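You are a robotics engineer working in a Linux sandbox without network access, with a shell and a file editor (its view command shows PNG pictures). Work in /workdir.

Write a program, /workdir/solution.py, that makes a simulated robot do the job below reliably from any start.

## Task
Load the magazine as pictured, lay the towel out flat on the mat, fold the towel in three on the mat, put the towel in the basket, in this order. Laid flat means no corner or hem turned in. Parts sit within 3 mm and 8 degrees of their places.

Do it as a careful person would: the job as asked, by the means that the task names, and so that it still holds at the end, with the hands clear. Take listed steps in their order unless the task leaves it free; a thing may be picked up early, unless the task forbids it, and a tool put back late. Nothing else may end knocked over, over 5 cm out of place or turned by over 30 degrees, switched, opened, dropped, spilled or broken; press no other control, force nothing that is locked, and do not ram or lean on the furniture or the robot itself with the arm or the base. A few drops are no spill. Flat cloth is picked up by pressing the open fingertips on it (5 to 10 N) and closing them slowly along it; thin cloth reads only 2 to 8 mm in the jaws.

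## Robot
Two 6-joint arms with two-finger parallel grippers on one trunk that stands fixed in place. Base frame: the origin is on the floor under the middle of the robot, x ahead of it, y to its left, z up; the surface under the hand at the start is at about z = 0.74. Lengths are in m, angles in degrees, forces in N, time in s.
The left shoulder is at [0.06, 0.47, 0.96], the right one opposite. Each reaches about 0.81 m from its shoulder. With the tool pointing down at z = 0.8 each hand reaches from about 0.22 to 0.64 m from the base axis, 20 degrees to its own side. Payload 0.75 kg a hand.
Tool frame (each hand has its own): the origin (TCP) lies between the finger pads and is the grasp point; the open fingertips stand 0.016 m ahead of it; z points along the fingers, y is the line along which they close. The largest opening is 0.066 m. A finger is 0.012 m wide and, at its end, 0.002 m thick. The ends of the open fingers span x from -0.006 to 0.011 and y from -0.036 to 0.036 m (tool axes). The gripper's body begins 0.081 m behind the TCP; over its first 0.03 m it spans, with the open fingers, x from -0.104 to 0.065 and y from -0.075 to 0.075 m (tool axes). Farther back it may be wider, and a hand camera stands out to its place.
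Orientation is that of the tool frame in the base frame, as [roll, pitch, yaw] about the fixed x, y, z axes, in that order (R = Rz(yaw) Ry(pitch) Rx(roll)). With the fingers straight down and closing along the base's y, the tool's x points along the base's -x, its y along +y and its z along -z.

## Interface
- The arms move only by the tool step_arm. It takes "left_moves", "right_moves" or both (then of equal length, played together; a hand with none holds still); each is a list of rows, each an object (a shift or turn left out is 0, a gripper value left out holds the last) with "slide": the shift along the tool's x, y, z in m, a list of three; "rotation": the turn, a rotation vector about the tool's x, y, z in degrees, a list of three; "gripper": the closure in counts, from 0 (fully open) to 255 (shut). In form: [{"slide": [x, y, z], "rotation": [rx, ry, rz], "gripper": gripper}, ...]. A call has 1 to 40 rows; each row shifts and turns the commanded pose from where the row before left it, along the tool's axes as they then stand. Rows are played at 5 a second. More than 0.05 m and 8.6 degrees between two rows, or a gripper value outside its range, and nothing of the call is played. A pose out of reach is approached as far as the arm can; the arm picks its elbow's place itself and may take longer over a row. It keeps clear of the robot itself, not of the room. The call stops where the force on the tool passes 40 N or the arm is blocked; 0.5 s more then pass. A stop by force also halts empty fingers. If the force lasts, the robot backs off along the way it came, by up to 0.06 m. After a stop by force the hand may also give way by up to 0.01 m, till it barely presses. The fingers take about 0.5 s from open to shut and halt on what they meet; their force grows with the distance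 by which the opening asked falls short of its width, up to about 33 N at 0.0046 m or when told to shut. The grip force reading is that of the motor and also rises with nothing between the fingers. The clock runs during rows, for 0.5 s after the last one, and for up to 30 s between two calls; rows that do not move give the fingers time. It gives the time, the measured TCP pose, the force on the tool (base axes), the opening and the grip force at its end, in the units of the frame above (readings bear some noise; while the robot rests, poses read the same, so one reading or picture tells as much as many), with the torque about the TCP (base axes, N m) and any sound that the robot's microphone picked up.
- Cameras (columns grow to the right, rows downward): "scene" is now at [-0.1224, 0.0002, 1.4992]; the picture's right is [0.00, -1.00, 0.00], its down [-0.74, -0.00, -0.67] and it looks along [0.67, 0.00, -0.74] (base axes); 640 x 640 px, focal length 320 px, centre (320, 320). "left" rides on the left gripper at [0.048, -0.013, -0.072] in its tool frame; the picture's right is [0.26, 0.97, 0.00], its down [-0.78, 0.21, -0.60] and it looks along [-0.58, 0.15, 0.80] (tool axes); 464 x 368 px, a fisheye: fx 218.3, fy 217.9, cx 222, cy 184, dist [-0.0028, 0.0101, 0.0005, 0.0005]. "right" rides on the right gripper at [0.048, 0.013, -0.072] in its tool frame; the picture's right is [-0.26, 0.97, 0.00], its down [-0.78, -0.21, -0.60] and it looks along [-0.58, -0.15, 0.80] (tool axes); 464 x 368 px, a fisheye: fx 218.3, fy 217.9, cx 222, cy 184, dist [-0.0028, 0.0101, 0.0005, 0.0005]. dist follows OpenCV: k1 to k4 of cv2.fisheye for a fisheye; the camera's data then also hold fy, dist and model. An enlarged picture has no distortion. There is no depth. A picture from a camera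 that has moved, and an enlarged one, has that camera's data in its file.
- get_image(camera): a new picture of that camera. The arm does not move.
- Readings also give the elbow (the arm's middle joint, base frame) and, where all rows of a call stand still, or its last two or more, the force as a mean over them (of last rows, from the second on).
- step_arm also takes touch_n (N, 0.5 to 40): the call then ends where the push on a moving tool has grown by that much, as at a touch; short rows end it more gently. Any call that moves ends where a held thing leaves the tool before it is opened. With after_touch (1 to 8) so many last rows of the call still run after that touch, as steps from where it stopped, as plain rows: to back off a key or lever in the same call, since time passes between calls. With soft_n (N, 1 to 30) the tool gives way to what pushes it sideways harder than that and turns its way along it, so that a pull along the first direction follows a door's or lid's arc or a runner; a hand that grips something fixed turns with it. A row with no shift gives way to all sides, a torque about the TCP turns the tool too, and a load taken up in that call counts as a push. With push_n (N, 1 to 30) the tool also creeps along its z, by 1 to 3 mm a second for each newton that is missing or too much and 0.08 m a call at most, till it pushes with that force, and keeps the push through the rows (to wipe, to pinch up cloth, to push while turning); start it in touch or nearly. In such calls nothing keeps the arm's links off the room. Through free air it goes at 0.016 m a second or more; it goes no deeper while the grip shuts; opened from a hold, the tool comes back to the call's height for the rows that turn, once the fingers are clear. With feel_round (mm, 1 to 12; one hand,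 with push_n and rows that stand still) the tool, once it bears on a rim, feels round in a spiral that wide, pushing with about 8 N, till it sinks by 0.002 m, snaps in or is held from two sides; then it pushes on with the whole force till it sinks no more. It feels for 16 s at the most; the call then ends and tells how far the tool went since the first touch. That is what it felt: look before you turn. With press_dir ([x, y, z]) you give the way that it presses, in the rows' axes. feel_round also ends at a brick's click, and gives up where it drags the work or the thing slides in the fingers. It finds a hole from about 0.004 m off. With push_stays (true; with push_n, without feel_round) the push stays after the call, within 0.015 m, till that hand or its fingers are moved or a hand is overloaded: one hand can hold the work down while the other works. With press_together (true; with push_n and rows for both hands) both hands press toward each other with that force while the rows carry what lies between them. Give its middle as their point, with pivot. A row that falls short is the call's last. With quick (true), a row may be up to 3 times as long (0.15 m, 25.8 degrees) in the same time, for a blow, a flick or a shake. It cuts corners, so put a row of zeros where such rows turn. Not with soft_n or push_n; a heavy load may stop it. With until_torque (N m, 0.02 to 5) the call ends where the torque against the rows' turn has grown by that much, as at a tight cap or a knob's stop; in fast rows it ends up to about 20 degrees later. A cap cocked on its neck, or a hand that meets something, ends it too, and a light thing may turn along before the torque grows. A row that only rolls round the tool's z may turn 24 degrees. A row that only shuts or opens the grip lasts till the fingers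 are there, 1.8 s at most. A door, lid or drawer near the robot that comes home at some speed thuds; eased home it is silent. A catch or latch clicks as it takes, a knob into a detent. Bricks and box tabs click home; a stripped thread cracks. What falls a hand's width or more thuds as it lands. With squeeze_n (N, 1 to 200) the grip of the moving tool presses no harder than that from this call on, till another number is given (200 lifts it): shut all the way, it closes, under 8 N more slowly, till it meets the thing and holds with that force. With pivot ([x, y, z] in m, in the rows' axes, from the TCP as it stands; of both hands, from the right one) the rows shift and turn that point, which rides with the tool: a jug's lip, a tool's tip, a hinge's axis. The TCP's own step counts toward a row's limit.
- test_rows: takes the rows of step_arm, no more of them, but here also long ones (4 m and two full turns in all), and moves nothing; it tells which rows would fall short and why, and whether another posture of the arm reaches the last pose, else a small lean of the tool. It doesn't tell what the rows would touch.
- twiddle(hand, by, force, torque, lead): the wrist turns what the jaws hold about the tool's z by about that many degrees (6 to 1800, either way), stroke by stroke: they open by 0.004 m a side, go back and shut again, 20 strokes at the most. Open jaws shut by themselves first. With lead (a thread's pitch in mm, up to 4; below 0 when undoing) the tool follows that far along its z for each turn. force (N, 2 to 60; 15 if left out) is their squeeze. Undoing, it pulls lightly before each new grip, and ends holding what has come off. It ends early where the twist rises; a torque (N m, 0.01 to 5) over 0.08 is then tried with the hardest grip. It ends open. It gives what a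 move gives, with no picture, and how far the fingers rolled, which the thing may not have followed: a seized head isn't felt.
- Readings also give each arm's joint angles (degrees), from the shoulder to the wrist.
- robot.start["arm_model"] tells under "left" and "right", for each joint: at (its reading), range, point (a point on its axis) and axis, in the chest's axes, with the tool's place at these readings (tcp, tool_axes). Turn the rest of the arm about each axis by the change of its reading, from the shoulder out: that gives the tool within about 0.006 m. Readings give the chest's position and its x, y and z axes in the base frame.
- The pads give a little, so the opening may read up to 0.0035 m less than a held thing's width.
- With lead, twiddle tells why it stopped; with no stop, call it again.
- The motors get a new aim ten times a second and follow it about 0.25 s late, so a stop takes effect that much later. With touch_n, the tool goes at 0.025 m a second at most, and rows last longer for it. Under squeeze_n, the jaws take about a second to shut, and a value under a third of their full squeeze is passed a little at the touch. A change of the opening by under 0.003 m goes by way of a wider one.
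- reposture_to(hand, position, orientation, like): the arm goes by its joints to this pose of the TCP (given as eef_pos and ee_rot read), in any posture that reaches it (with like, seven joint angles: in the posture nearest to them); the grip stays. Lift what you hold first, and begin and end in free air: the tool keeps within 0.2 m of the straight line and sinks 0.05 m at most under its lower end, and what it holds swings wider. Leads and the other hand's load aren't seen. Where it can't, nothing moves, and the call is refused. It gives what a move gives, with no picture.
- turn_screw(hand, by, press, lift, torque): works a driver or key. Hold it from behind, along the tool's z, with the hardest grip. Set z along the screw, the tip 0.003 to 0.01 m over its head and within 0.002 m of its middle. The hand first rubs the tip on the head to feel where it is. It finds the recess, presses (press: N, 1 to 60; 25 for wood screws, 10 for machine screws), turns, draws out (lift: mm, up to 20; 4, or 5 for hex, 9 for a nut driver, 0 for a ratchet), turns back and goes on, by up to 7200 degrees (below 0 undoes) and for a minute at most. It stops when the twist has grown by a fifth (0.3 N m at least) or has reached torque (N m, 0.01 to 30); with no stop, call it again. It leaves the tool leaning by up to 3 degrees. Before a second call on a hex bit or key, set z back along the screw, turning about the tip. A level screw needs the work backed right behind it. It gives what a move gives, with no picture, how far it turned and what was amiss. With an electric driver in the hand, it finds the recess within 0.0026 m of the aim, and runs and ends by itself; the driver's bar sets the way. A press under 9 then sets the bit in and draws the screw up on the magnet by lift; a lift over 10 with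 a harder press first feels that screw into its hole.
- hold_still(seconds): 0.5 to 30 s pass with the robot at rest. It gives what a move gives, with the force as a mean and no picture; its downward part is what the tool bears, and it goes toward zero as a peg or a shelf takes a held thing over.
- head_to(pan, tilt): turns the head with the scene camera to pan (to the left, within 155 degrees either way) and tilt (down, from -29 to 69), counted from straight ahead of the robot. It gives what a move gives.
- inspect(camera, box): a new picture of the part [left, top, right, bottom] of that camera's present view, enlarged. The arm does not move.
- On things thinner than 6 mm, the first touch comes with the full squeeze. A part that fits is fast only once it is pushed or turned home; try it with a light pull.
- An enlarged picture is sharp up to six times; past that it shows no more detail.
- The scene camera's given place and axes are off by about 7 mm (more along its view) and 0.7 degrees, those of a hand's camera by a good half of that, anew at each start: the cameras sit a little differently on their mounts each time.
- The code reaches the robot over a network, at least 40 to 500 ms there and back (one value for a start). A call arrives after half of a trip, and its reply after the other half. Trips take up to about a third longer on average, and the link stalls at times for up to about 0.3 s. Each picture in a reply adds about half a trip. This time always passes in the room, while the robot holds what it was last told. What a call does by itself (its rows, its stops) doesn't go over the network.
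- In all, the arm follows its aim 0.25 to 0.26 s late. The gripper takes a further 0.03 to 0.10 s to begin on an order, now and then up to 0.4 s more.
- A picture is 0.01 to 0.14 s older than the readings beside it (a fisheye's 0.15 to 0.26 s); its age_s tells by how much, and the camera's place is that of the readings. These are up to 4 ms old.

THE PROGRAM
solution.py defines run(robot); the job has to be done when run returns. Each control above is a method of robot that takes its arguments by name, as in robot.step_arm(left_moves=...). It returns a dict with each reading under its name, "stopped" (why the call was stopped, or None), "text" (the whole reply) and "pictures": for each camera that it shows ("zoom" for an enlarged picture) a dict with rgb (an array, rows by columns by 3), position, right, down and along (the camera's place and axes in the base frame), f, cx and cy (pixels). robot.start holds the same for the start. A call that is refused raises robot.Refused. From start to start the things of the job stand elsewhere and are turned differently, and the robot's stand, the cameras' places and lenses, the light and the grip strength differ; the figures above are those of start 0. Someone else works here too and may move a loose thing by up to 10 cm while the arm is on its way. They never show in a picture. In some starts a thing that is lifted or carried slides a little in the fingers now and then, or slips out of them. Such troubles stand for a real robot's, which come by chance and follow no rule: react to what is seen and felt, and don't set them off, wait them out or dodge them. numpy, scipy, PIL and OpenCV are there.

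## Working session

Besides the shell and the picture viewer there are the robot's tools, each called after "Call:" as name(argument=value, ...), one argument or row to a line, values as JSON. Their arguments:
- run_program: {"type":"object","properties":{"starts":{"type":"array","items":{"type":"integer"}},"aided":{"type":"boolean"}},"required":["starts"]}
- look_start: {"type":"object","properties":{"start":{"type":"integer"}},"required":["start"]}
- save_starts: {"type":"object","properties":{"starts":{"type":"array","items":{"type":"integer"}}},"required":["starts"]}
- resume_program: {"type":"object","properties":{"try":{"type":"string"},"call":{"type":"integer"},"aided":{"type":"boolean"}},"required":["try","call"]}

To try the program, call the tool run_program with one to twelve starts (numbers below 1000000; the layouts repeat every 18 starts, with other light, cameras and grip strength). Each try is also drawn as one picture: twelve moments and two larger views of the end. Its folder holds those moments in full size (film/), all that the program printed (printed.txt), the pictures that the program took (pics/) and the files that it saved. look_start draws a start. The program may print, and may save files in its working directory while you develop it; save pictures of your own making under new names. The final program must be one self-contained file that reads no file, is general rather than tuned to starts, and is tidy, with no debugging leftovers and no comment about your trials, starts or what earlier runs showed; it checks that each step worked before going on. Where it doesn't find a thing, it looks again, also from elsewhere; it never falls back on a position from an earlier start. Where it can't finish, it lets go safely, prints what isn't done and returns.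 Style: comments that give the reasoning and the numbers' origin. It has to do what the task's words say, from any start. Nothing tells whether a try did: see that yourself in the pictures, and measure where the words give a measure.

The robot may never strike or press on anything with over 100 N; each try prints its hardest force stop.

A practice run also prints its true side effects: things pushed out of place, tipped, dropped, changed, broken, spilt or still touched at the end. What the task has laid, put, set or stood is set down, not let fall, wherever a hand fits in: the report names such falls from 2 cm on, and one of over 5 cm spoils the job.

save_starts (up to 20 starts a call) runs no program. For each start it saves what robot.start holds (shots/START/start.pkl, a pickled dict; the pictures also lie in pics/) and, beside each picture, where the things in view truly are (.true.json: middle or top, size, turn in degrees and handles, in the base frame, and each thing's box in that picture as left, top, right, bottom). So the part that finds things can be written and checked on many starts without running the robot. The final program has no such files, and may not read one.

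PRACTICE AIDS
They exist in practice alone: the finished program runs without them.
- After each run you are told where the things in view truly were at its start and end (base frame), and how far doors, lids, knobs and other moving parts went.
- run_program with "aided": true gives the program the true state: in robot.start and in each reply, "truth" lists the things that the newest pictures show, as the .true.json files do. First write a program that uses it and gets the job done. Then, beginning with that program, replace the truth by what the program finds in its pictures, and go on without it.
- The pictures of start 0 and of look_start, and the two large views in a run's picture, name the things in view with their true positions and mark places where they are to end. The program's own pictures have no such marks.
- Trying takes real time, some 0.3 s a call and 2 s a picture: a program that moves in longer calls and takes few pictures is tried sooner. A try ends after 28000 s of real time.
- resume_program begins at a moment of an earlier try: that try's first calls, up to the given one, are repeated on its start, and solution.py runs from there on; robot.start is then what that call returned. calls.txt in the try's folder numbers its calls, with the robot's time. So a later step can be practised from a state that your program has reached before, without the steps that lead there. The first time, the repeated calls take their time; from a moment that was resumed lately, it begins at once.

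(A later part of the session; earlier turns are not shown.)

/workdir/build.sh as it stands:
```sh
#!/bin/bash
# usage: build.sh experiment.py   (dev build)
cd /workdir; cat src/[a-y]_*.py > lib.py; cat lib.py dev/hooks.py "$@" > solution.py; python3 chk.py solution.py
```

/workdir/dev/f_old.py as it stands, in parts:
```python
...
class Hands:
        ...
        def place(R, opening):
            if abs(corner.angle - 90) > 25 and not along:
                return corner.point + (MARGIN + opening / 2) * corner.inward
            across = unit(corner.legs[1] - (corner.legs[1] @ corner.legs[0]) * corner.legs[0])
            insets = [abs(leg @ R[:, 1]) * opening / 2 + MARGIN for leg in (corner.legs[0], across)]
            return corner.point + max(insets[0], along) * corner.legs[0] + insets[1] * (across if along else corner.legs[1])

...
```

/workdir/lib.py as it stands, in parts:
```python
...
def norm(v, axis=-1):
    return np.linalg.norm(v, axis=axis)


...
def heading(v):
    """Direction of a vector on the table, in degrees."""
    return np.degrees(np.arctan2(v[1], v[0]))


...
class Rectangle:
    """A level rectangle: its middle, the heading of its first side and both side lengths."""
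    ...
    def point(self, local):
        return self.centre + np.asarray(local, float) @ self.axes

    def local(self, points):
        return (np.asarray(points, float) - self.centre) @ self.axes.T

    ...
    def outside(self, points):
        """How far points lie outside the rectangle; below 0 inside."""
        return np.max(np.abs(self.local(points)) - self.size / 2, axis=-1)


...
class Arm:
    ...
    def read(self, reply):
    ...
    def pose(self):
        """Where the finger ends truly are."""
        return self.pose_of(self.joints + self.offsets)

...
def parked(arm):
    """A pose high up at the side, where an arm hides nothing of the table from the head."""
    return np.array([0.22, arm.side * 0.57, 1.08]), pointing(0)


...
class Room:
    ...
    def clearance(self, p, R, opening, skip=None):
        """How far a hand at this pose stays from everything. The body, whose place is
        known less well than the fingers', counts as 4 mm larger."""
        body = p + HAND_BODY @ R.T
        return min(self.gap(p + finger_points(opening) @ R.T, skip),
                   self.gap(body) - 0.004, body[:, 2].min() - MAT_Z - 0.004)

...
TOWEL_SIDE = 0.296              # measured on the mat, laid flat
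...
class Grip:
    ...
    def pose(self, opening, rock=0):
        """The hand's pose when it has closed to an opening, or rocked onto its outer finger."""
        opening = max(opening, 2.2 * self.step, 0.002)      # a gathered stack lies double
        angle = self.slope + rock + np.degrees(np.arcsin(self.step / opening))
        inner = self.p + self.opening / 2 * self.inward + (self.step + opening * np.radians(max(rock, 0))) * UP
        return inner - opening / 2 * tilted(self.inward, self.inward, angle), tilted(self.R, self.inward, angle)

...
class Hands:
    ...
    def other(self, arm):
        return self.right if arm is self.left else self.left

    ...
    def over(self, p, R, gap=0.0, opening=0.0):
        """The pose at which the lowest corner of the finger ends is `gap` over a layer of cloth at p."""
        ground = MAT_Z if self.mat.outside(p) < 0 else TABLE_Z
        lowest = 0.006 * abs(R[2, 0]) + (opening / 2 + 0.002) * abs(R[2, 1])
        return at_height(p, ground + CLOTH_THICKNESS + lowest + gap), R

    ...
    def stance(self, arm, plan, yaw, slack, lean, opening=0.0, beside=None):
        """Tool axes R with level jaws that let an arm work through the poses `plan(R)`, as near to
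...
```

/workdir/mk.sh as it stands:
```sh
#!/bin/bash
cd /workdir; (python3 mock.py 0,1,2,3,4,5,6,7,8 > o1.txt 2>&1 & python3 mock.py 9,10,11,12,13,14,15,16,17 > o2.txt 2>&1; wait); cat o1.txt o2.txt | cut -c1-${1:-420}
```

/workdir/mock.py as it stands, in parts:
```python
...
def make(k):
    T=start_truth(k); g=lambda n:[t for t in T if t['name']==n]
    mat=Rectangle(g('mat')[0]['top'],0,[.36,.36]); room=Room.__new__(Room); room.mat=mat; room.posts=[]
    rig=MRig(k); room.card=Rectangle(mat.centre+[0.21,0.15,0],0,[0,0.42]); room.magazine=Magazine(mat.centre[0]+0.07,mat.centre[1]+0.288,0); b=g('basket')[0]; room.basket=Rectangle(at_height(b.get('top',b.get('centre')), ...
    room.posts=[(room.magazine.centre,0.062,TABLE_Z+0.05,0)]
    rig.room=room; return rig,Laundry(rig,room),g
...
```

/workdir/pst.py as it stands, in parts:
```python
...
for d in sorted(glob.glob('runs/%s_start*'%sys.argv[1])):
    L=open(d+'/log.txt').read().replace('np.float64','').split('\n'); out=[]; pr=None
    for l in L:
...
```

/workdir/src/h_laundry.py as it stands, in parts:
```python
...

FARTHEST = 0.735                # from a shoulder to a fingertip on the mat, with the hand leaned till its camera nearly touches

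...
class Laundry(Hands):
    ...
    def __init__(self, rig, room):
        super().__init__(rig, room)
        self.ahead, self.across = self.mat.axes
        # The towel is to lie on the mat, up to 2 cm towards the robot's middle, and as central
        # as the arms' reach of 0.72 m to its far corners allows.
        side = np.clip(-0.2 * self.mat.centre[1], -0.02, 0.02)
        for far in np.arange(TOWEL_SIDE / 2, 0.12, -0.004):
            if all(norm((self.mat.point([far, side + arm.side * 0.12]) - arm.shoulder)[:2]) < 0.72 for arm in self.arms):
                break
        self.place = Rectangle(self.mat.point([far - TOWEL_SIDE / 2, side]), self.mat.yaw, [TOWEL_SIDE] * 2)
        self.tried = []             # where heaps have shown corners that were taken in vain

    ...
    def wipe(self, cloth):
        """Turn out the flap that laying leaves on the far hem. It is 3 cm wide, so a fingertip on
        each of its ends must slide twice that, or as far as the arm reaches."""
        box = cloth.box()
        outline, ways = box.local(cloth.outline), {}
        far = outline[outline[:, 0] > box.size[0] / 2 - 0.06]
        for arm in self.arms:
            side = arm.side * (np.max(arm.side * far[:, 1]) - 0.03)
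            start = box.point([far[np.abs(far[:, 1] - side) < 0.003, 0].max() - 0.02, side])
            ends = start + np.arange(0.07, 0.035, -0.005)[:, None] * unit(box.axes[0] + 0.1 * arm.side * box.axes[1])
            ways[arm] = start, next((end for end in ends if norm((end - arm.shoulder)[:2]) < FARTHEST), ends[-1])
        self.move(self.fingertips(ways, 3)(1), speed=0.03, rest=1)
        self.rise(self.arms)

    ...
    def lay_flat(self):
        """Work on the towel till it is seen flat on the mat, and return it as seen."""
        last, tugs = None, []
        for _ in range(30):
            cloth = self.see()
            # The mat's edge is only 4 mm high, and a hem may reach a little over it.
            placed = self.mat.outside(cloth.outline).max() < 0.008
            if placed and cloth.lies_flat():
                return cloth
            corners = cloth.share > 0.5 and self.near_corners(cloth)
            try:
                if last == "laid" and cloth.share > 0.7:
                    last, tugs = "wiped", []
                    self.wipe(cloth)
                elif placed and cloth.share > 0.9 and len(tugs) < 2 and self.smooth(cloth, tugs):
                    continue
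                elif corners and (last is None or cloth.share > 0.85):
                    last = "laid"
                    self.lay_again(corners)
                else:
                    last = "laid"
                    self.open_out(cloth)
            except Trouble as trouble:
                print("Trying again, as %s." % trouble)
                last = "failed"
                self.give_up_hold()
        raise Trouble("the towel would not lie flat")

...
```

```bash
cd /workdir && cat src/f_towel.py dev/hooks.py dev/tr_tow.py dev/e27.py mock.py
```

```text
# ----------------------------------------------------------------------------
# Seeing the towel
# ----------------------------------------------------------------------------

TOWEL_SIDE = 0.296              # measured on the mat, laid flat
CLOTH_Z = MAT_Z + 0.002
TABLE_EDGE = 0.215              # from the mat's middle towards the robot
RED = 0.2                       # the towel's redness is about 0.5, that of all else near 0


def redness(rgb):
    r, g, b = np.moveaxis(blur(rgb, 0.7), -1, 0)
    return (r - np.maximum(g, b)) / (r + 25)


class Corner:
    """A point of the towel's outline: its angle, and the two legs with their straight lengths."""

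    def __init__(self, outline, index):
        self.point, self.legs, self.lengths = outline[index], [], []
        ahead = np.roll(outline, -index, 0)
        self.sides = ahead[:330], ahead[::-1][:330]
        for side in self.sides:
            # A line through the 25 mm next to the tip, extended as far as it stays within 2.5 mm.
            length = 29
            for _ in range(3):
                middle = side[4:length].mean(0)
                leg = np.linalg.svd(side[4:length] - middle, full_matrices=False)[2][0]
                leg *= np.sign(leg @ (side[length - 1] - side[0]))
                off = np.abs(np.cross(leg, side[4:] - middle)[:, 2]) > 0.0025
                straight = 4 + (off.argmax() if off.any() else len(off))
                length = max(straight, 29)
            self.legs.append(leg)
            self.lengths.append(straight * 0.001)
        self.angle = np.degrees(np.arccos(np.clip(self.legs[0] @ self.legs[1], -1, 1)))
        self.inward = unit(self.legs[0] + self.legs[1])
        # How far along each leg the fingers that take it keep from the tip: at least half their width and 3 mm.
        self.margins, self.pointed = (0.009, 0.009), True

    def led_by(self, way, margins=None):
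        """This corner, with the leg first that runs more nearly along `way`."""
        self.margins = margins or self.margins
        if self.legs[0] @ way < self.legs[1] @ way:
            self.legs, self.lengths = self.legs[::-1], self.lengths[::-1]
        return self

    def hem_point(self, way):
        """The hem that leaves this tip towards `way`, from 4 cm on, as if a corner were there.
        The very tip is often turned under, and says nothing of the hem's direction."""
        side, other = sorted(self.sides, key=lambda side: -side[70] @ way)
        along = unit(side[95] - side[40])
        across = np.cross(UP, along)
        self.point, self.legs, self.angle = side[40], [along, across * np.sign(across @ (other[70] - side[70]))], 90
        self.inward, self.margins, self.pointed = unit(sum(self.legs)), (0, 0.009), False
        return self


class Cloth:
    """The towel's outline on the table, as one picture shows it: a point every millimetre."""

    def __init__(self, view, centre, half, cell=0.001):
        self.plan = plan = Plan(centre, half, cell)
        self.top = plan.draw(view, CLOTH_Z)
        red = cv2.morphologyEx((plan.draw(view, CLOTH_Z, redness(view.rgb)) > RED).astype(np.uint8), cv2.MORPH_OPEN, disc(1))
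        found = outlines(red)
        self.share = cv2.contourArea(found[0]) * (plan.cell / TOWEL_SIDE) ** 2 if found else 0     # of the flat towel's area
        if self.share < 0.005:
            raise Trouble("the towel is not in sight")
        self.mask = cv2.fillPoly(np.zeros_like(red), found[:1], 1)
        self.centre = plan.points(np.argwhere(self.mask).mean(0)[::-1], CLOTH_Z)
        points = plan.points(ndimage.gaussian_filter1d(found[0].astype(float), 1.2, axis=0, mode="wrap"), CLOTH_Z)
        way = np.r_[0, np.cumsum(norm(np.diff(points, axis=0)))]
        self.outline = np.array([np.interp(np.arange(0, way[-1], 0.001), way, c) for c in points.T]).T
        # Corners are the sharpest outward bends, judged over 12 mm to either side.
        before, after = (unit(np.roll(self.outline, k, 0) - self.outline) for k in (12, -12))
        bend = np.sum(before * after, 1) - 2 * (self.depth(self.outline + 0.006 * unit(before + after)) < 0)
        peaks = (bend > np.cos(np.radians(140))) & (bend == ndimage.maximum_filter1d(bend, 25, mode="wrap"))
        seen = view.inside(view.project(self.outline), 6) & (np.abs(self.outline - centre)[:, :2].max(1) < half - 0.005)
        self.corners = [Corner(self.outline, k) for k in np.flatnonzero(peaks & seen)]

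    def depth(self, points):
        """How far points lie inside the outline; below 0 outside."""
        signed = ndimage.distance_transform_edt(self.mask) - ndimage.distance_transform_edt(1 - self.mask)
        return sample((signed * self.plan.cell).astype(np.float32), self.plan.cells(points))

    def unevenness(self, point, radius):
        """The spread of brightness on the cloth round a point. Flat cloth is evenly lit."""
        inner = cv2.erode(self.mask, disc(4)) > 0
        near = inner & (norm(self.plan.grid(CLOTH_Z) - at_height(point, CLOTH_Z)) < radius)
        return np.log(blur(self.top[..., 0], 1.5)[near] + 10).std() if near.sum() > 20 else 1.0

    def doubt(self, corner):
        """Low for a real corner: a right angle with straight legs and flat cloth inside."""
        return abs(corner.angle - 90) / 100 + 3 * self.unevenness(corner.point, 0.04) - 3 * min(*corner.lengths, 0.05)

    def box(self):
        """The smallest rectangle round the outline. Its first axis is the one that points ahead."""
        centre, size, yaw = cv2.minAreaRect((self.outline[:, :2] * 1000).astype(np.float32))
        turns = int(round(yaw / 90))
        return Rectangle([centre[0] / 1000, centre[1] / 1000, MAT_Z], yaw - 90 * turns, np.roll(size, turns) / 1000)

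    def tips(self):
        """The outline's four outermost points, as corners."""
        box = self.box()
        return [Corner(self.outline, k) for k in np.argmax(self.outline @ (box.corners() - box.centre).T, axis=0)]

    def lies_flat(self):
        """Whether all of the towel shows. A turned hem takes 3 % of the area for each centimetre;
        a turned corner hardly any, but it leaves a blunt tip and shortens a side."""
        tips = self.tips()
        points = np.array([tip.point for tip in tips])
        return (self.share > 0.955 and norm(points - np.roll(points, 1, 0)).min() > TOWEL_SIDE - 0.018
                and max(tip.angle for tip in tips) < 108)

    def farthest(self, measure):
        """The corner at the outline's greatest value of a measure."""
        index = int(np.argmax(measure(self.outline)))
        near = [corner for corner in self.corners if norm(corner.point - self.outline[index]) < 0.012]
        return near[0] if near else Corner(self.outline, index)

# ---- development hooks (not part of the final program) ----
import pickle, time, base64, zlib
np.set_printoptions(precision=4,suppress=True,linewidth=170)
_N=[0]; LAGS=[]
def log(*a):
    with open('log.txt','a') as f: print(*a,file=f)
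def mm(x): return (np.asarray(x)*1e3).round(1)
def trace(cls,name,fmt=lambda s,a,r:r):
    f=getattr(cls,name)
    def g(s,*a,**k):
        r=f(s,*a,**k); log('[%.0f #%d v%d]'%(_RIG[0].reply['time_s'],_RIG[0].robot.n,_N[0]),name,fmt(s,a,r)); return r
    setattr(cls,name,g)
_RIG=[None]
def _wrap():
    c0=Rig._correct
    def corr(self,view,arm):
        v=c0(self,view,arm); _N[0]+=1
        d={k:x for k,x in v.__dict__.items()}; d['rgb']=cv2.imencode('.png',v.rgb[...,::-1])[1]
        d['cam']=arm.name if arm else 'scene'; d['poses']={a.name:a.pose() for a in self.arms}; d['open']={a.name:a.opening for a in self.arms}
        import traceback; d['who']=[f.name for f in traceback.extract_stack()[-7:-1]]
        d['t']=self.reply['time_s']; d['truth']=getattr(self,'truth',None); v.n=_N[0]
        pickle.dump(d,open('v%03d.pkl'%_N[0],'wb')); return v
    Rig._correct=corr
    t0=Rig.take
    def take(self,r):
        if 'truth' in r: self.truth=r['truth']
        odd={k:x for k,x in r.items() if not k.startswith(('left_','right_','chest','head','time','left joints','right joints','text','truth','pictures')) and x}
        odd={k:x for k,x in odd.items() if not k.startswith(('stopped ','stops so')) and 'stops so far' not in k}
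        if odd: log('  [%.0f]'%r['time_s'],str(odd)[:260])
        return t0(self,r)
    Rig.take=take
_wrap()
def dump_state(rig,mat):
    pickle.dump(dict(head=rig.head_fix,mat=(mat.centre,mat.yaw),arms={a.name:(a.offsets,a.shift,a.mount) for a in rig.arms}),open('state.pkl','wb'))
def show(rig,arm,tag=''):
    p,R=arm.pose(); q,Q=arm.aim()
    log('  [%.0f]'%rig.reply['time_s'],tag,arm.name,p.round(4),'err',((p-q)*1e3).round(1),np.degrees(turn_vector(R@Q.T)).round(1),'F',arm.force,'w',arm.opening)
def truth(rig,name):
    return [t for t in rig.truth if t['name']==name]
def run(robot):
    t0=time.time()
    try: main(robot)
    except Exception as e:
        import traceback; log(traceback.format_exc()); print('EXC',repr(e),[f.name for f in traceback.extract_tb(e.__traceback__)][2:])
    finally:
        pickle.dump(LAGS,open('lags.pkl','wb')); print('wall',round(time.time()-t0))
def towel_truth(rig):
    t=truth(rig,'towel'); return (np.array(t[0]['own_corners'])+rig.tshift,t[0]['lies_open']) if t else (None,None)
def begin(robot):
    rig=Rig(robot); mat=calibrate(rig); dump_state(rig,mat)
    if 'truth' in robot.start: rig.tshift=mat.centre-[x for x in robot.start['truth'] if x['name']=='mat'][0]['top']
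    return rig,mat
_c0=Rig.look; _e0=Rig.enlarge
class _Spy:
    def __init__(s,robot,rig): s.r=robot; s.rig=rig; s.n=0
    def __getattr__(s,k):
        f=getattr(s.r,k)
        if not callable(f) or k=='Refused': return f
        def g(**kw):
            r=f(**kw); s.n+=1
            if isinstance(r,dict) and 'truth' in r: s.rig.truth=r['truth']
            return r
        return g
_i0=Rig.__init__
def _init(self,robot): _i0(self,robot); _RIG[0]=self; self.robot=_Spy(robot,self)
Rig.__init__=_init
def resume(robot,run):
    """state of an earlier run is embedded by build.sh as STATE"""
    st,model,tm=pickle.loads(zlib.decompress(base64.b64decode(STATE)))
    class R0:
        Refused=robot.Refused
        def __getattr__(s,k): return getattr(robot,k)
    r=R0(); r.start=dict(robot.hold_still(seconds=0.5)); r.start['arm_model']=model
    r.start['pictures']={n:robot.get_image(camera=n)['pictures'][n] for n in ('left','right')}
    rig=Rig(r); rig.head_fix=st['head']; mat=Rectangle(st['mat'][0],st['mat'][1],[0.36,0.36]); rig.tshift=mat.centre-tm
    for a in rig.arms:
        a.offsets,a.shift,a.mount=st['arms'][a.name]; a.goal=a.joints+a.offsets; rig.anchor(a)
    dump_state(rig,mat); rig.look()
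    return rig,mat
def cs(c): return '(%d,%d) %d° %d/%d'%(*c.point[:2]*1e3,c.angle,*np.array(c.lengths)*1e3)
def _pn(s,a,r):
    return '; '.join('%s at %s close %d lean %d open %d -> %.1f slope %.1f'%(arm.name,mm(g.p[:2]),heading(g.inward),np.degrees(np.arccos(-g.R[2,2])),g.opening*1e3,arm.opening*1e3,g.slope) for arm,g in a[0].items())
trace(Hands,'pinch',_pn)
def _see(s,a,r):
    tt(); b=r.box(); return 'area %.2f box %s %s %.0f '%(r.share,mm(b.centre[:2]),mm(b.size),b.yaw)+(' | '.join(cs(c) for c in r.tips())+' flat %s out %.0f'%(r.lies_flat(),s.mat.outside(r.outline).max()*1e3) if r.share>0.7 else ' | '.join(cs(c)+' d%.2f'%r.doubt(c) for c in r.corners))
trace(Hands,'see',_see)
trace(Hands,'tug',lambda s,a,r:(tt(),[[mm(p[:2]) for p in x] for x in a[0].values()],r)[1:])
trace(Hands,'press',lambda s,a,r:[(k.name[0],mm(h),mm((k.pose()[0]-k.aim()[0])[2]),k.force[2]) for k,h in r.items()])
def _peek(s): s.rig.look_at([s.left.pose()[0]+[0,0.08,0.03],s.right.pose()[0]-[0,0.08,0.36]]); tt('hanging')
def _hang(s,a,r):
    _peek(s); return mm(r)
trace(Laundry,'hang',_hang)
def enter(cls,name):
    f=getattr(cls,name)
    def g(s,*a,**k):
        log('[%.0f #%d v%d]'%(_RIG[0].reply['time_s'],_RIG[0].robot.n,_N[0]),'STEP',name)
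        if name in ('open_out','lay_again') and _RIG[0].reply['time_s']>LIMIT: raise SystemError('limit')
        try: return f(s,*a,**k)
        except Trouble as e:
            import traceback; log('TROUBLE',repr(e),[f.name for f in traceback.extract_tb(e.__traceback__)][1:]); raise
    setattr(cls,name,g)
LIMIT=480
for n_ in ('open_out','lay_again','wipe','smooth','fold','stow'): enter(Laundry,n_)
def tt(tag=''):
    rig=_RIG[0]; c,o=towel_truth(rig) if hasattr(rig,'truth') and hasattr(rig,'tshift') else (None,None)
    if c is not None: log('[%.0f #%d v%d]'%(rig.reply['time_s'],rig.robot.n,_N[0]),tag,'truth',((c-[0,0,0.744])*1000).round().astype(int).tolist(),o)

_m0=Hands.move
def _mv(s,*a,**k):
    import sys; f=sys._getframe(1); who=f.f_code.co_name
    r=_m0(s,*a,**k)
    if who=='pinch' and 'rows' in k and f.f_locals['force']<4:
        log('  close',[(x.name[0],mm(x.opening),mm(x.pose()[0]-x.aim()[0]),x.force) for x in a[0]])
    if who=='pinch' and 'rows' not in k and f.f_locals['force']<4: s.rig.close_up(s.right,s.right.pose()[0],0.08)
    return r
Hands.move=_mv
def main(robot):
    rig,mat=begin(robot); rig.look(); room=Room(rig,mat); H=Laundry(rig,room)
    H.fold(H.lay_flat()); cl=H.see()
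    for k in range(2):
        try: H.stow(cl); break
        except Trouble: H.give_up_hold(); cl=H.see()
    H.see()
import sys,traceback,time
from dv import *
import lib; lib.log=lib.tt=lambda *a:None
class MRig(Rig):
    def __init__(s,k):
        st=pickle.load(open('shots/%d/start.pkl'%k,'rb'))
        class R0: start=st
        Rig.__init__(s,R0); s.head=View(st['pictures']['scene']); s.scene=s.head; s.poly=None; s.t=0; s.minclear=9; s.notes=[]
        for a in s.arms: a.goal=a.solve(*parked(a)); a.joints=a.goal.copy()
    def play(s,steps,persist=False):
        for st in steps:
            for a,(j,o) in st.items():
                p,R=a.pose_of(j)
                if abs(j[4])<np.radians(5) and np.abs(j-a.goal)[3]>0.08: s.notes.append('sing '+a.name[0]+' '+[f.name for f in traceback.extract_stack()][-4])
                a.goal=j; a.joints=j.copy()
                if o is not None: a.opening=max(o,0.002)
                low=0.006*abs(R[2,0])+(a.opening/2)*abs(R[2,1])
                if p[2]-low<MAT_Z+0.0035:
                    try: a.joints=a.solve(at_height(p,MAT_Z+0.0035+low),R,j)
                    except OutOfReach: pass
                c=s.room.clearance(p,R,a.opening)
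                if c<-0.002: s.notes.append('hit %s %s %.0f'%(a.name[0],[f.name for f in traceback.extract_stack()][-4],c*1e3//5*5))
            d=cdist(hand_points(*s.left.aim())[::2],hand_points(*s.right.aim())[::2]).min()
            if d<0.012: s.notes.append('hands '+[f.name for f in traceback.extract_stack()][-4])
        s.t+=len(steps)*0.2+0.8
    def render(s,v):
        v.rgb=np.full((640,640,3),120,np.uint8); P=np.array(s.poly); P=np.vstack([np.linspace(a,b,20) for a,b in zip(P,np.roll(P,-1,0))])
        cv2.fillPoly(v.rgb,[(v.project(P)*16).astype(np.int32)],(200,60,50),cv2.LINE_AA,4); return v
    def look(s,arm=None): import copy; s.scene=s.render(copy.copy(s.head)); return s.scene
    def above(s,c,half):
        return s.render(View(dict(rgb=np.zeros((2,2,3)),position=at_height(c,MAT_Z+1),right=[0,-1,0],down=[-1,0,0],along=[0,0,-1],f=300/half,cx=320,cy=320)))
    def look_over(s,c,half): return s.above(c,half)
    def look_at(s,p): return None
    def close_up(s,arm,p,r): return s.above(p,r)
def make(k):
    T=start_truth(k); g=lambda n:[t for t in T if t['name']==n]
    mat=Rectangle(g('mat')[0]['top'],0,[.36,.36]); room=Room.__new__(Room); room.mat=mat; room.posts=[]
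    rig=MRig(k); room.card=Rectangle(mat.centre+[0.21,0.15,0],0,[0,0.42]); room.magazine=Magazine(mat.centre[0]+0.07,mat.centre[1]+0.288,0); b=g('basket')[0]; room.basket=Rectangle(at_height(b.get('top',b.get('centre')),TABLE_Z),b['turn'] if 'turn' in b else b['yaw'],BASKET_SIZE)
    room.posts=[(room.magazine.centre,0.062,TABLE_Z+0.05,0)]
    rig.room=room; return rig,Laundry(rig,room),g
def rect(c,yaw,size): return Rectangle(at_height(c,CLOTH_Z),yaw,size).corners()
def step(rig,H,name,f):
    t=rig.t; c=time.time()
    try: f()
    except Trouble as e:
        rig.notes.append('%s: %s %s'%(name,e,[f.name for f in traceback.extract_tb(e.__traceback__)][2:5])); H.give_up_hold()
    return '%s %.0f/%.0f'%(name,rig.t-t,time.time()-c)
if __name__=='__main__':
  for k in map(int,sys.argv[1].split(',')):
    rig,H,g=make(k); out=[]; tw=np.array(np.mean(g('towel')[0]['own_corners'],0)); rng=np.random.default_rng(k)
    rig.poly=rect(tw,rng.uniform(0,90),[.17,.17]); t0,l0=H.trail,H.lay; n=[0]
    def trail(i):
        t0(i); A=at_height(H.right.aim()[0],CLOTH_Z); d=direction(90+rng.uniform(0,20)); e=np.cross(UP,d); rig.poly=[A-0.02*d,A+0.26*d+0.09*e,A+0.35*d,A+0.26*d-0.09*e]
    def lay_away(*a):
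        l0(*a); A,Q=[at_height(x.aim()[0],CLOTH_Z) for x in (H.right,H.left)]; n[0]+=1
        if n[0]==1: rig.poly=[A,Q,(A+Q)/2-[0.225,0,0]]
        else: rig.poly=rect((A+Q)/2-[0.112,0,0],rng.uniform(-5,5),[.272,.296])
    H.trail,H.lay=trail,lay_away
    out.append(step(rig,H,'open',lambda:H.open_out(H.see())))
    out.append(step(rig,H,'place',lambda:H.lay_again(H.near_corners(H.see()))) if n[0]==2 else '')
    out.append(step(rig,H,'wipe',lambda:H.wipe(H.see())))
    rig.poly=rect(H.place.centre,1,[.296,.275]); out.append(step(rig,H,'smooth',lambda:H.smooth(H.see(),[])))
    rig.poly=rect(H.place.centre,1,[.275,.296]); out.append(step(rig,H,'smooth',lambda:H.smooth(H.see(),[])))
    rig.poly=rect(H.place.centre,1,[.296,.296]); out.append(step(rig,H,'fold',lambda:H.fold(H.see())))
    rig.poly=rect(H.place.point([-0.095,0]),1,[.115,.296]); out.append(step(rig,H,'stow',lambda:H.stow(H.see())))
    print(k,H.mat.centre[:2],H.mat.local(H.place.centre),' '.join(out),sorted(set(rig.notes)),flush=True)
```

```bash
cd /workdir && cat src/d_room.py
```

```text
# ----------------------------------------------------------------------------
# The things that stand on the table, and keeping the hands clear of them
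# ----------------------------------------------------------------------------

# The magazine's measures, triangulated from the head's and a hand's pictures.
CUP_COUNT = 10
CUP_RING = 0.047                # from the pin to a cup's middle
CUP_OUTER, CUP_INNER = 0.0121, 0.0090
CUP_FLOOR_Z, CUP_RIM_Z = TABLE_Z + 0.023, TABLE_Z + 0.034
POST_Z, PIN_Z = TABLE_Z + 0.049, TABLE_Z + 0.074
PLATE_SIDE, PLATE_Z = 0.137, TABLE_Z + 0.010
# The instruction card leans back, and the basket is a shallow tray (measured likewise).
CARD_WIDTH, CARD_HEIGHT, CARD_LEAN = 0.42, 0.27, np.radians(25)
BASKET_SIZE, BASKET_RIM_Z = (0.35, 0.16), TABLE_Z + 0.04
# The robot's own trunk: front and top as test_rows reports them, with 1 cm to spare.
TRUNK_X, TRUNK_Z = 0.17, 0.872


def box_points(xs, ys, zs, step=0.014):
    axes = [np.linspace(a, b, int(np.ceil((b - a) / step)) + 1) for a, b in (xs, ys, zs)]
    points = np.stack(np.meshgrid(*axes), -1).reshape(-1, 3)
    return points[np.any((points == points.min(0)) | (points == points.max(0)), axis=1)]


# The hand's body in the tool's axes, from the finger ends, as its side views show it:
# the jaws' rail, the camera, the housing opposite it, and the wrist.
HAND_BODY = np.vstack([box_points((-0.028, 0.024), (-0.077, 0.077), (-0.122, -0.088)),
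                       box_points((0.035, 0.061), (-0.022, 0.022), (-0.110, -0.087)),
                       box_points((-0.118, -0.060), (-0.025, 0.025), (-0.155, -0.109)),
                       box_points((-0.042, 0.030), (-0.030, 0.030), (-0.240, -0.120), 0.03)])


def finger_points(opening):
    """Points on both wedge-shaped fingers, in the tool's axes from the finger ends."""
    return np.array([[x, sign * (opening / 2 + y), -d] for d in np.arange(0, 0.09, 0.005) for sign in (-1, 1)
                     for x in np.linspace(-0.006 - 0.37 * min(d, 0.07), 0.006 + 0.2 * min(d, 0.07), 4)
                     for y in (0.11 * d, 0.002 + 0.42 * min(d, 0.06))])


def edge_search(view, image, points, normals, reach, signed):
    """Look across a model's outline, up to `reach` pixels, for the strongest edge.

    `normals` point out of the outline. A signed edge must get lighter that way.
    Returns the edge pixels, the normals in the picture and the edges' contrast.
    """
    pixels = view.project(points)
    tangent = unit(view.project(points + 1e-4 * np.cross(normals, points - view.p)) - pixels)
    across = tangent[:, ::-1] * [-1, 1]
    across *= np.sign(np.sum(across * (view.project(points + 1e-4 * normals) - pixels), 1))[:, None]
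    steps = np.arange(-reach - 1, reach + 1.01, 0.5)
    profile = sample(image, pixels[:, None] + steps[:, None] * across[:, None])
    slope = profile[:, 4:] - profile[:, :-4]
    slope = slope if signed else norm(slope)
    weight = np.maximum(slope - 0.7 * slope.max(1, keepdims=True), 0) ** 2
    offset = weight @ steps[2:-2] / (weight.sum(1) + 1e-9)
    return pixels + offset[:, None] * across, across, slope.max(1) * view.inside(pixels, reach + 2)


def fit_outline(view, image, outline, start, spread, reaches, contrast, signed=True):
    """Adjust a model's parameters till its outline lies on the picture's edges.

    `outline(x)` gives points and outward normals, `spread` how far each parameter is trusted,
    `reaches` the shrinking search widths in m. Returns x and the share of the outline found.
    """
    x, spread = np.array(start, float), np.array(spread, float)
    scale = view.f[0] / norm(outline(x)[0].mean(0) - view.p)        # pixels per m
    for reach in reaches:
        reach = max(reach * scale, 2.0)
        edges, across, strength = edge_search(view, image, *outline(x), reach, signed)
        seen = strength > contrast

        def misses(x):
            return np.sum((view.project(outline(x)[0]) - edges) * across, 1)[seen]

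        x = x + spread * least_squares(
            lambda step: np.r_[robust(misses(x + spread * step) / (0.25 * reach)), (x - start) / spread + step],
            np.zeros(len(x)), method="lm").x
    return x, np.sum(np.abs(misses(x)) < max(0.0004 * scale, 0.8)) / len(seen)


def place_outline(view, points, normals, reach, signed):
    """The level shift, up to `reach`, that lays an outline on the picture's edges, and the share
    of it found. A signed outline has the darker red inside; any other, some change of colour."""
    image = np.log(blur(view.rgb[..., 0] if signed else view.rgb, 1.2) + 20)
    steps = np.arange(-reach, reach + 1e-6, 0.0005)
    shifts = np.array([[a, b, 0] for a in steps for b in steps])
    inner, outer = (sample(image, view.project(points + shifts[:, None] + step * normals)) for step in (-0.0006, 0.0006))
    contrast = np.minimum(outer - inner if signed else norm(outer - inner), 0.4).mean(1)
    x, share = fit_outline(view, image, lambda x: (points + [*x, 0], normals), shifts[contrast.argmax(), :2],
                           [0.005, 0.005], (0.001, 0.001), 0.1 if signed else 0.04, signed)
    return np.array([*x, 0]), share


def blueness(rgb):
    r, g, b = np.moveaxis(blur(rgb, 0.8), -1, 0)
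    return (b - r) / (b + r + 20)


class Magazine:
    """The magazine's place. Cups are numbered counter-clockwise."""

    def __init__(self, x, y, yaw):
        self.centre, self.yaw = np.array([x, y, CUP_FLOOR_Z]), yaw
        self.cups = self.centre + CUP_RING * np.array([direction(yaw + 36 * k + 18) for k in range(CUP_COUNT)])


def cup_edges(view, magazine):
    """The dark cups' edges against the light disc: the cup of each edge point, the point's
    offset from that cup's floor, and its normal towards the light side."""
    round_ = np.array([direction(a) for a in range(0, 360, 15)])
    cups, offsets, normals = [], [], []
    for k, cup in enumerate(magazine.cups):
        facing = round_ @ unit(at_height(view.p - cup, 0))
        # Against the disc one sees the rim's far side and the foot's near side; inside a cup
        # the floor is bounded by the rim's near side and the foot's far side.
        for radius, z, outward, near in ((CUP_OUTER, CUP_RIM_Z - 0.001, 1, -1), (CUP_OUTER, CUP_FLOOR_Z + 0.001, 1, 1),
                                         (CUP_INNER - 0.0004, CUP_RIM_Z - 0.001, -1, 1), (CUP_INNER, CUP_FLOOR_Z - 0.001, -1, -1)):
            part = round_[facing * near > 0.6]
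            offsets.append(radius * part + (z - CUP_FLOOR_Z) * UP)
            normals.append(outward * part)
            cups += [k] * len(part)
    return np.array(cups), np.vstack(offsets), np.vstack(normals)


def fit_magazine(view, guess, reaches=(0.003, 0.002, 0.001, 0.001)):
    """The magazine that lays the cups' edges on the picture's, and the share of edges found."""
    cups, offsets, normals = cup_edges(view, guess)
    x, share = fit_outline(view, blur(view.rgb[..., 0], 0.8), lambda x: (Magazine(*x).cups[cups] + offsets, normals),
                           [*guess.centre[:2], guess.yaw], [0.01, 0.01, 10], reaches, 10)
    return Magazine(*x), share


def find_magazine(rig):
    """The light disc ringed with dark cups on a blue plate, on the left arm's side."""
    plan = Plan([0.55, 0.3], 0.4, 0.003)
    top = plan.draw(rig.scene, CUP_FLOOR_Z)
    light, blue = np.log(blur(top[..., 0], 0.8) + 10), blueness(top)
    offsets = np.dstack(np.meshgrid(*[np.arange(-25, 26) * plan.cell] * 2))
    radius, sector = norm(offsets), np.degrees(np.arctan2(offsets[..., 1], offsets[..., 0])) // 45 % 8

    def mean(image, where):
        return cv2.filter2D(image, -1, (where / where.sum()).astype(np.float32))

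    ring = (radius > 0.038) & (radius < 0.062)
    lightest = np.max([mean(light, ring & (sector == k)) for k in range(8)], axis=0)
    score = np.minimum(mean(light, radius < 0.03) - lightest, 4 * mean(blue, radius > 0.038) + 0.2)
    steps = np.arange(-0.016, 0.0161, 0.002)
    shifts = np.array([[a, b, 0] for a in steps for b in steps])
    for _ in range(3):
        cell = cv2.minMaxLoc(score)[3]
        centre = plan.points(cell, CUP_FLOOR_Z)
        view = rig.look_over(centre, 0.09)
        # Try places and turns around the find, and refine the one with the most contrast at its edges.
        red, best = blur(view.rgb[..., 0], 2), (-np.inf,)
        for yaw in range(-18, 18, 3):
            guess = Magazine(*centre[:2], yaw)
            cups, offsets, normals = cup_edges(view, guess)
            edges = guess.cups[cups] + offsets + shifts[:, None]
            contrast = (sample(red, view.project(edges + 0.0015 * normals))
                        - sample(red, view.project(edges - 0.0015 * normals))).mean(1)
            best = max(best, (contrast.max(), *(centre + shifts[contrast.argmax()])[:2], yaw))
        magazine, share = fit_magazine(view, Magazine(*best[1:]))
        if share > 0.28:
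            rims = np.array([direction(a) * 0.0105 + (CUP_RIM_Z - CUP_FLOOR_Z) * UP for a in range(0, 360, 30)])
            tint = sample(blueness(view.rgb), view.project(magazine.cups[:, None] + rims)).mean(1)
            magazine.blue = tint > np.median(tint)
            return magazine
        cv2.circle(score, cell, 25, -9, -1)
    raise Trouble("the magazine was not found")


def best_placing(image, plan, pattern, yaws):
    """Where, and at which turn, a pattern of weights over (along, across) fits a plan best."""
    reach = int(0.24 / plan.cell)
    offsets = np.dstack(np.meshgrid(*[np.arange(-reach, reach + 1) * plan.cell] * 2))
    best = (-np.inf,)
    for yaw in yaws:
        weights = pattern(offsets @ direction(yaw)[:2], offsets @ direction(yaw + 90)[:2]).astype(np.float32)
        _, value, _, cell = cv2.minMaxLoc(cv2.filter2D(image, -1, weights / np.abs(weights).sum()))
        best = max(best, (value, yaw, cell))
    return best[0], plan.points(best[2], TABLE_Z), best[1]


def find_card(view, mat):
    """The card's foot: a long straight step from the table to white paper, beyond the mat's middle."""
    plan = Plan([mat.centre[0] + 0.25, mat.centre[1] + 0.15], 0.45, 0.003)
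    light = np.log(blur(plan.draw(view, TABLE_Z).min(2), 0.7) + 10)
    light[plan.grid(0)[..., 0] < mat.centre[0] + 0.08] = np.median(light)
    _, centre, yaw = best_placing(light, plan, lambda u, v: np.sign(u) * (np.abs(u) < 0.009) * (np.abs(v) < CARD_WIDTH / 2),
                                  np.arange(-30, 30.1, 1.5))
    return Rectangle(centre, yaw, [0, CARD_WIDTH])


def find_basket(view):
    """The blue tray on the right arm's side, as the rectangle of its rim, or None."""
    plan = Plan([0.6, -0.42], 0.42, 0.004)
    blue = blueness(view.rgb)
    length, width = BASKET_SIZE

    def tray(u, v):
        outside = np.maximum(np.abs(u) - length / 2, np.abs(v) - width / 2)
        return 1.0 * (outside < 0) - 1.5 * (outside > 0.015) * (outside < 0.05)

    value, centre, yaw = best_placing(plan.draw(view, BASKET_RIM_Z - 0.02, blue), plan, tray, range(-180, 0, 4))
    if value < 0.04:
        return None
    rough = Rectangle(centre, yaw, BASKET_SIZE)
    everywhere = np.dstack(np.meshgrid(*map(np.arange, view.rgb.shape[1::-1])))
    near = rough.outside(view.on_plane(everywhere, BASKET_RIM_Z - 0.02)) < 0.035
    inside, around = np.median(blue[near]), np.percentile(blue[near], 10)
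    mask = cv2.morphologyEx((near & (blue > (inside + around) / 2)).astype(np.uint8), cv2.MORPH_CLOSE, disc(3))
    seen = outlines(mask)[0]
    # The box and the blue patch must reach equally far in every direction of the picture.
    ways = np.array([direction(a)[:2] for a in range(0, 360, 5)]).T

    def misses(x):
        corners = Rectangle([x[0], x[1], TABLE_Z], x[2], BASKET_SIZE).corners()
        box = view.project(np.vstack([corners, corners + (BASKET_RIM_Z - TABLE_Z) * UP]))
        return robust(((box @ ways).max(0) - (seen @ ways).max(0)) / 2)

    x = least_squares(misses, [*centre[:2], yaw], x_scale=[0.01, 0.01, 2]).x
    return Rectangle([x[0], x[1], TABLE_Z], x[2], BASKET_SIZE)


class Room:
    """What stands on the table."""

    def __init__(self, rig, mat):
        self.mat = mat
        self.card = find_card(rig.scene, mat)
        self.magazine = find_magazine(rig)
        self.basket = find_basket(rig.scene)
        self.posts = []             # loose round things as (middle, radius, height of the top, its edge's rounding)

    def gap(self, points, skip=None):
        """The least distance of any of the points from a thing, below 0 inside one.
        A loose thing that stands at `skip` is left out."""
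        z, centre = points[:, 2], self.magazine.centre
        behind, along = self.card.local(points).T
        gaps = [np.max([(z - TABLE_Z) * np.sin(CARD_LEAN) - behind * np.cos(CARD_LEAN),
                        np.abs(along) - CARD_WIDTH / 2, z - TABLE_Z - CARD_HEIGHT], axis=0),
                np.maximum(Rectangle(centre, self.magazine.yaw, [PLATE_SIDE] * 2).outside(points), z - PLATE_Z),
                np.maximum(points[:, 0] - TRUNK_X, z - TRUNK_Z)]
        if self.basket is not None:
            gaps.append(np.maximum(np.abs(self.basket.outside(points) + 0.003) - 0.003, z - BASKET_RIM_Z))
        posts = [post for post in self.posts if skip is None or norm((post[0] - skip)[:2]) > 0.01]
        posts += [(centre, 0.062, CUP_FLOOR_Z, 0), (centre, 0.011, POST_Z, 0), (centre, 0.005, PIN_Z, 0.002)]
        for middle, radius, top, rounding in posts:
            beyond = np.array([norm((points - middle)[:, :2]) - radius, z - top]) + rounding
            gaps.append(norm(np.maximum(beyond, 0), 0) + np.minimum(beyond.max(0), 0) - rounding)
        return np.min(gaps)

    def clearance(self, p, R, opening, skip=None):
        """How far a hand at this pose stays from everything. The body, whose place is
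        known less well than the fingers', counts as 4 mm larger."""
        body = p + HAND_BODY @ R.T
        return min(self.gap(p + finger_points(opening) @ R.T, skip),
                   self.gap(body) - 0.004, body[:, 2].min() - MAT_Z - 0.004)

    def passable(self, arm, joints, poses, opening, skip=None, margin=0.002):
        """Whether an arm can go from these joints along straight lines through the poses."""
        try:
            for p, R in poses:
                p0, R0 = arm.pose_of(joints)
                spin = turn_vector(R0.T @ R)
                count = int(max(norm(p - p0) / 0.03, norm(spin) / 0.25)) + 1
                for share in np.arange(1, count + 1) / count:
                    pose = p0 + share * (p - p0), R0 @ turn(share * spin)
                    joints, before = arm.solve(*pose, joints), joints
                    if np.abs(joints - before).max() > 1 or self.clearance(*pose, opening, skip) < margin:
                        return False
        except OutOfReach:
            return False
        return True


def travel(rig, room, arm, p, R, opening, lowest=TABLE_Z + 0.085):
    """Take an empty hand up, across and down to a pose, as low as the things in its way allow."""
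    p0, R0 = arm.aim()
    if norm(p - p0) < 0.03 and norm(turn_vector(R0.T @ R)) < 0.1:
        return rig.go(arm, p, R, speed=0.1, opening=opening)
    for z in lowest + np.array([0, 0.05, 0.11, 0.18]):
        # Away from the table the fingers stand as the arm reaches best.
        up, over = at_height(p0, max(z, p0[2])), at_height(p, max(z, p[2]))
        ends = [(up, arm.leaned_out(up, R0)), (over, arm.leaned_out(over, R))]
        if any(end[1] is None for end in ends):
            continue
        # The joints turn evenly between the two, into the posture that leads down to the pose.
        try:
            start, end = arm.solve(*ends[0], arm.goal), rig.leg(arm, arm.solve(p, R), ends[1], 8, False)[-1]
        except OutOfReach:
            continue
        if all(room.clearance(*arm.pose_of(start + share * (end - start)), MAX_OPENING) > 0.005
               for share in np.linspace(0, 1, 15)):
            if up[2] > p0[2] + 0.001:
                rig.move({arm: [(*ends[0], arm.goal)]}, speed=0.15, swing=np.abs(start - arm.goal).max() > 1)
            rig.move({arm: [(*ends[1], end)]}, speed=0.25, swing=True, opening=opening)
            if np.abs(arm.goal - end).max() > np.radians(15):
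                rig.anchor(arm, end)
            return rig.go(arm, p, R, speed=0.12, rest=1) if over[2] > p[2] + 0.001 else None
    raise Trouble("the %s hand has no free way" % arm.name)


def withdraw(rig, room, arm):
    """Take an empty hand out of the head's view."""
    p, R = parked(arm)
    if norm(arm.aim()[0] - p) > 0.01:
        travel(rig, room, arm, p, R, MAX_OPENING)
```

```bash
cd /workdir && ./build.sh dev/tr_tow.py dev/e27.py; cat > t28.py <<'E'
from mock import *
for k in (0,2,12,15,4,3):
    rig,H,g=make(k); out=[]
    for arm in H.arms:
        row=[]
        for x in np.arange(0.10,0.22,0.005):
            a=H.place.point([x-0.06,arm.side*0.118]); b=H.place.point([x,arm.side*0.124])
            try: R=H.stance(arm,lambda R:[H.over(p,R) for p in (a,b)],heading(a-arm.shoulder),90,16,beside=[parked(H.other(arm))]); row.append((round(x,3),round(norm((b-arm.shoulder)[:2]),3),round(np.degrees(np.arccos(-R[2,2])))))
            except OutOfReach: break
        out.append(row[-1:] )
    print(k,H.mat.local(H.place.centre),out)
E
python3 t28.py | sed 's/np.float64//g'
```

```text
undefined STATE 2248
0 [0.    0.005] [[((0.155), (0.716), 44)], [((0.18), (0.718), 48)]]
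2 [-0.024  0.02 ] [[((0.125), (0.716), 44)], [((0.215), (0.631), 16)]]
12 [-0.024  0.015] [[((0.1), (0.713), 44)], [((0.175), (0.72), 48)]]
15 [0.    0.005] [[((0.155), (0.716), 44)], [((0.18), (0.718), 48)]]
4 [ 0.    -0.005] [[((0.18), (0.718), 48)], [((0.16), (0.72), 48)]]
3 [0.    0.015] [[((0.175), (0.712), 44)], [((0.215), (0.687), 32)]]
```

```bash
cd /workdir && python3 - <<'E'
import re
p='src/h_laundry.py'; s=open(p).read()
a=s.index("        # The towel is to lie on the mat, up to 2 cm"); b=s.index("        self.tried = []             #")
s=s[:a]+'''        # The towel is to lie as central on the mat as the farther arm's reach to its far corner
        # allows. The mat has 3 cm to spare on each side.
        arm = max(self.arms, key=lambda arm: norm(self.mat.centre - arm.shoulder))
        shift = np.clip((norm((self.mat.point([0.14, arm.side * 0.12]) - arm.shoulder)[:2]) - FARTHEST) / 1.4, 0, 0.03)
        self.place = Rectangle(self.mat.point([-shift, arm.side * shift]), self.mat.yaw, [TOWEL_SIDE] * 2)
'''+s[b:]
s=s.replace("FARTHEST = 0.735 ","FARTHEST = 0.712 ")
s=s.replace("np.arange(0.07, 0.035, -0.005)","np.arange(0.07, 0.02, -0.003)")
s=s.replace("self.mat.outside(cloth.outline).max() < 0.008","self.mat.outside(cloth.outline).max() < 0.012")
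open(p,'w').write(s)
E
./build.sh dev/tr_tow.py dev/e27.py; ./mk.sh 300 | grep -v '\[\]'
```

```text
undefined STATE 2246
0 [ 0.52  -0.025] [0. 0.] open 111/1 place 63/1 wipe 29/0 smooth 30/0 smooth 29/0 fold 42/1 stow 47/0 ['hit l level -5', 'hit l pinch -5', 'hit l press -5']
2 [ 0.47  -0.175] [-0.03  0.03] open 114/1 place 65/1 wipe 29/0 smooth 30/0 smooth 29/0 fold 42/1 stow 52/1 ['hit l level -10', 'hit l level -5', 'hit l pinch -10', 'hit l pinch -5', 'hit l press -10', 'hit l press -5', 'sing r hover', 'sing r stow']
5 [ 0.42  -0.125] [0. 0.] open 113/2 place 66/1 wipe 28/0 smooth 32/0 smooth 31/0 fold 41/1 stow 55/1 ['hit r press -5', 'sing r press', 'sing r stow']
6 [ 0.42  -0.125] [0. 0.] open 111/1 place 65/1 wipe 28/0 smooth 30/0 smooth 29/0 fold 41/1 stow 55/1 ['hit r press -5', 'sing r press', 'sing r stow']
8 [ 0.42  -0.125] [0. 0.] open 111/1 place 65/1 wipe 28/0 smooth 30/0 smooth 30/0 fold 41/1 stow 55/1 ['hit r press -5', 'sing r press', 'sing r stow']
13 [ 0.42  -0.125] [0. 0.] open 111/1 place 63/1 wipe 28/0 smooth 29/0 smooth 29/0 fold 41/1 stow 55/1 ['hit r press -5', 'sing r press', 'sing r stow']
14 [ 0.42  -0.125] [0. 0.] open 111/1 place 65/1 wipe 28/0 smooth 30/0 smooth 30/0 fold 41/1 stow 56/1 ['hit r press -5', 'sing r press', 'sing r stow']
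15 [ 0.52  -0.025] [0. 0.] open 111/1 place 64/1 wipe 29/0 smooth 29/0 smooth 29/0 fold 43/1 stow 48/0 ['hit l level -5', 'hit l pinch -5', 'hit l press -5']
17 [ 0.42  -0.125] [0. 0.] open 113/1 place 64/1 wipe 28/0 smooth 30/0 smooth 29/0 fold 41/1 stow 55/1 ['hit r press -5', 'sing r press', 'sing r stow']
```

```bash
cd /workdir && python3 - <<'E'
s=open('mock.py').read()
s=s.replace("c=s.room.clearance(p,R,a.opening)","c=s.room.clearance(*a.pose(),a.opening)")
s=s.replace("s.notes.append('sing '+a.name[0]+' '+[f.name for f in traceback.extract_stack()][-4])","s.notes.append('sing '+a.name[0]+' '+'/'.join([f.name for f in traceback.extract_stack()][-6:-3]))")
s=s.replace("[f.name for f in traceback.extract_stack()][-4],c*1e3//5*5)","'/'.join([f.name for f in traceback.extract_stack()][-6:-3]),c*1e3//5*5)")
open('mock.py','w').write(s)
E
python3 mock.py 0,2,5 | cut -c1-400
```

```text
0 [ 0.52  -0.025] [0. 0.] open 111/1 place 63/1 wipe 29/0 smooth 30/0 smooth 29/0 fold 42/1 stow 47/0 []
2 [ 0.47  -0.175] [-0.03  0.03] open 114/1 place 65/1 wipe 29/0 smooth 30/0 smooth 29/0 fold 42/1 stow 52/1 ['sing r <lambda>/stow/hover', 'sing r step/<lambda>/stow']
5 [ 0.42  -0.125] [0. 0.] open 113/2 place 66/1 wipe 28/0 smooth 32/0 smooth 31/0 fold 41/1 stow 55/1 ['hit r pinch/level/press -5', 'sing r pinch/level/press', 'sing r step/<lambda>/stow']
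```

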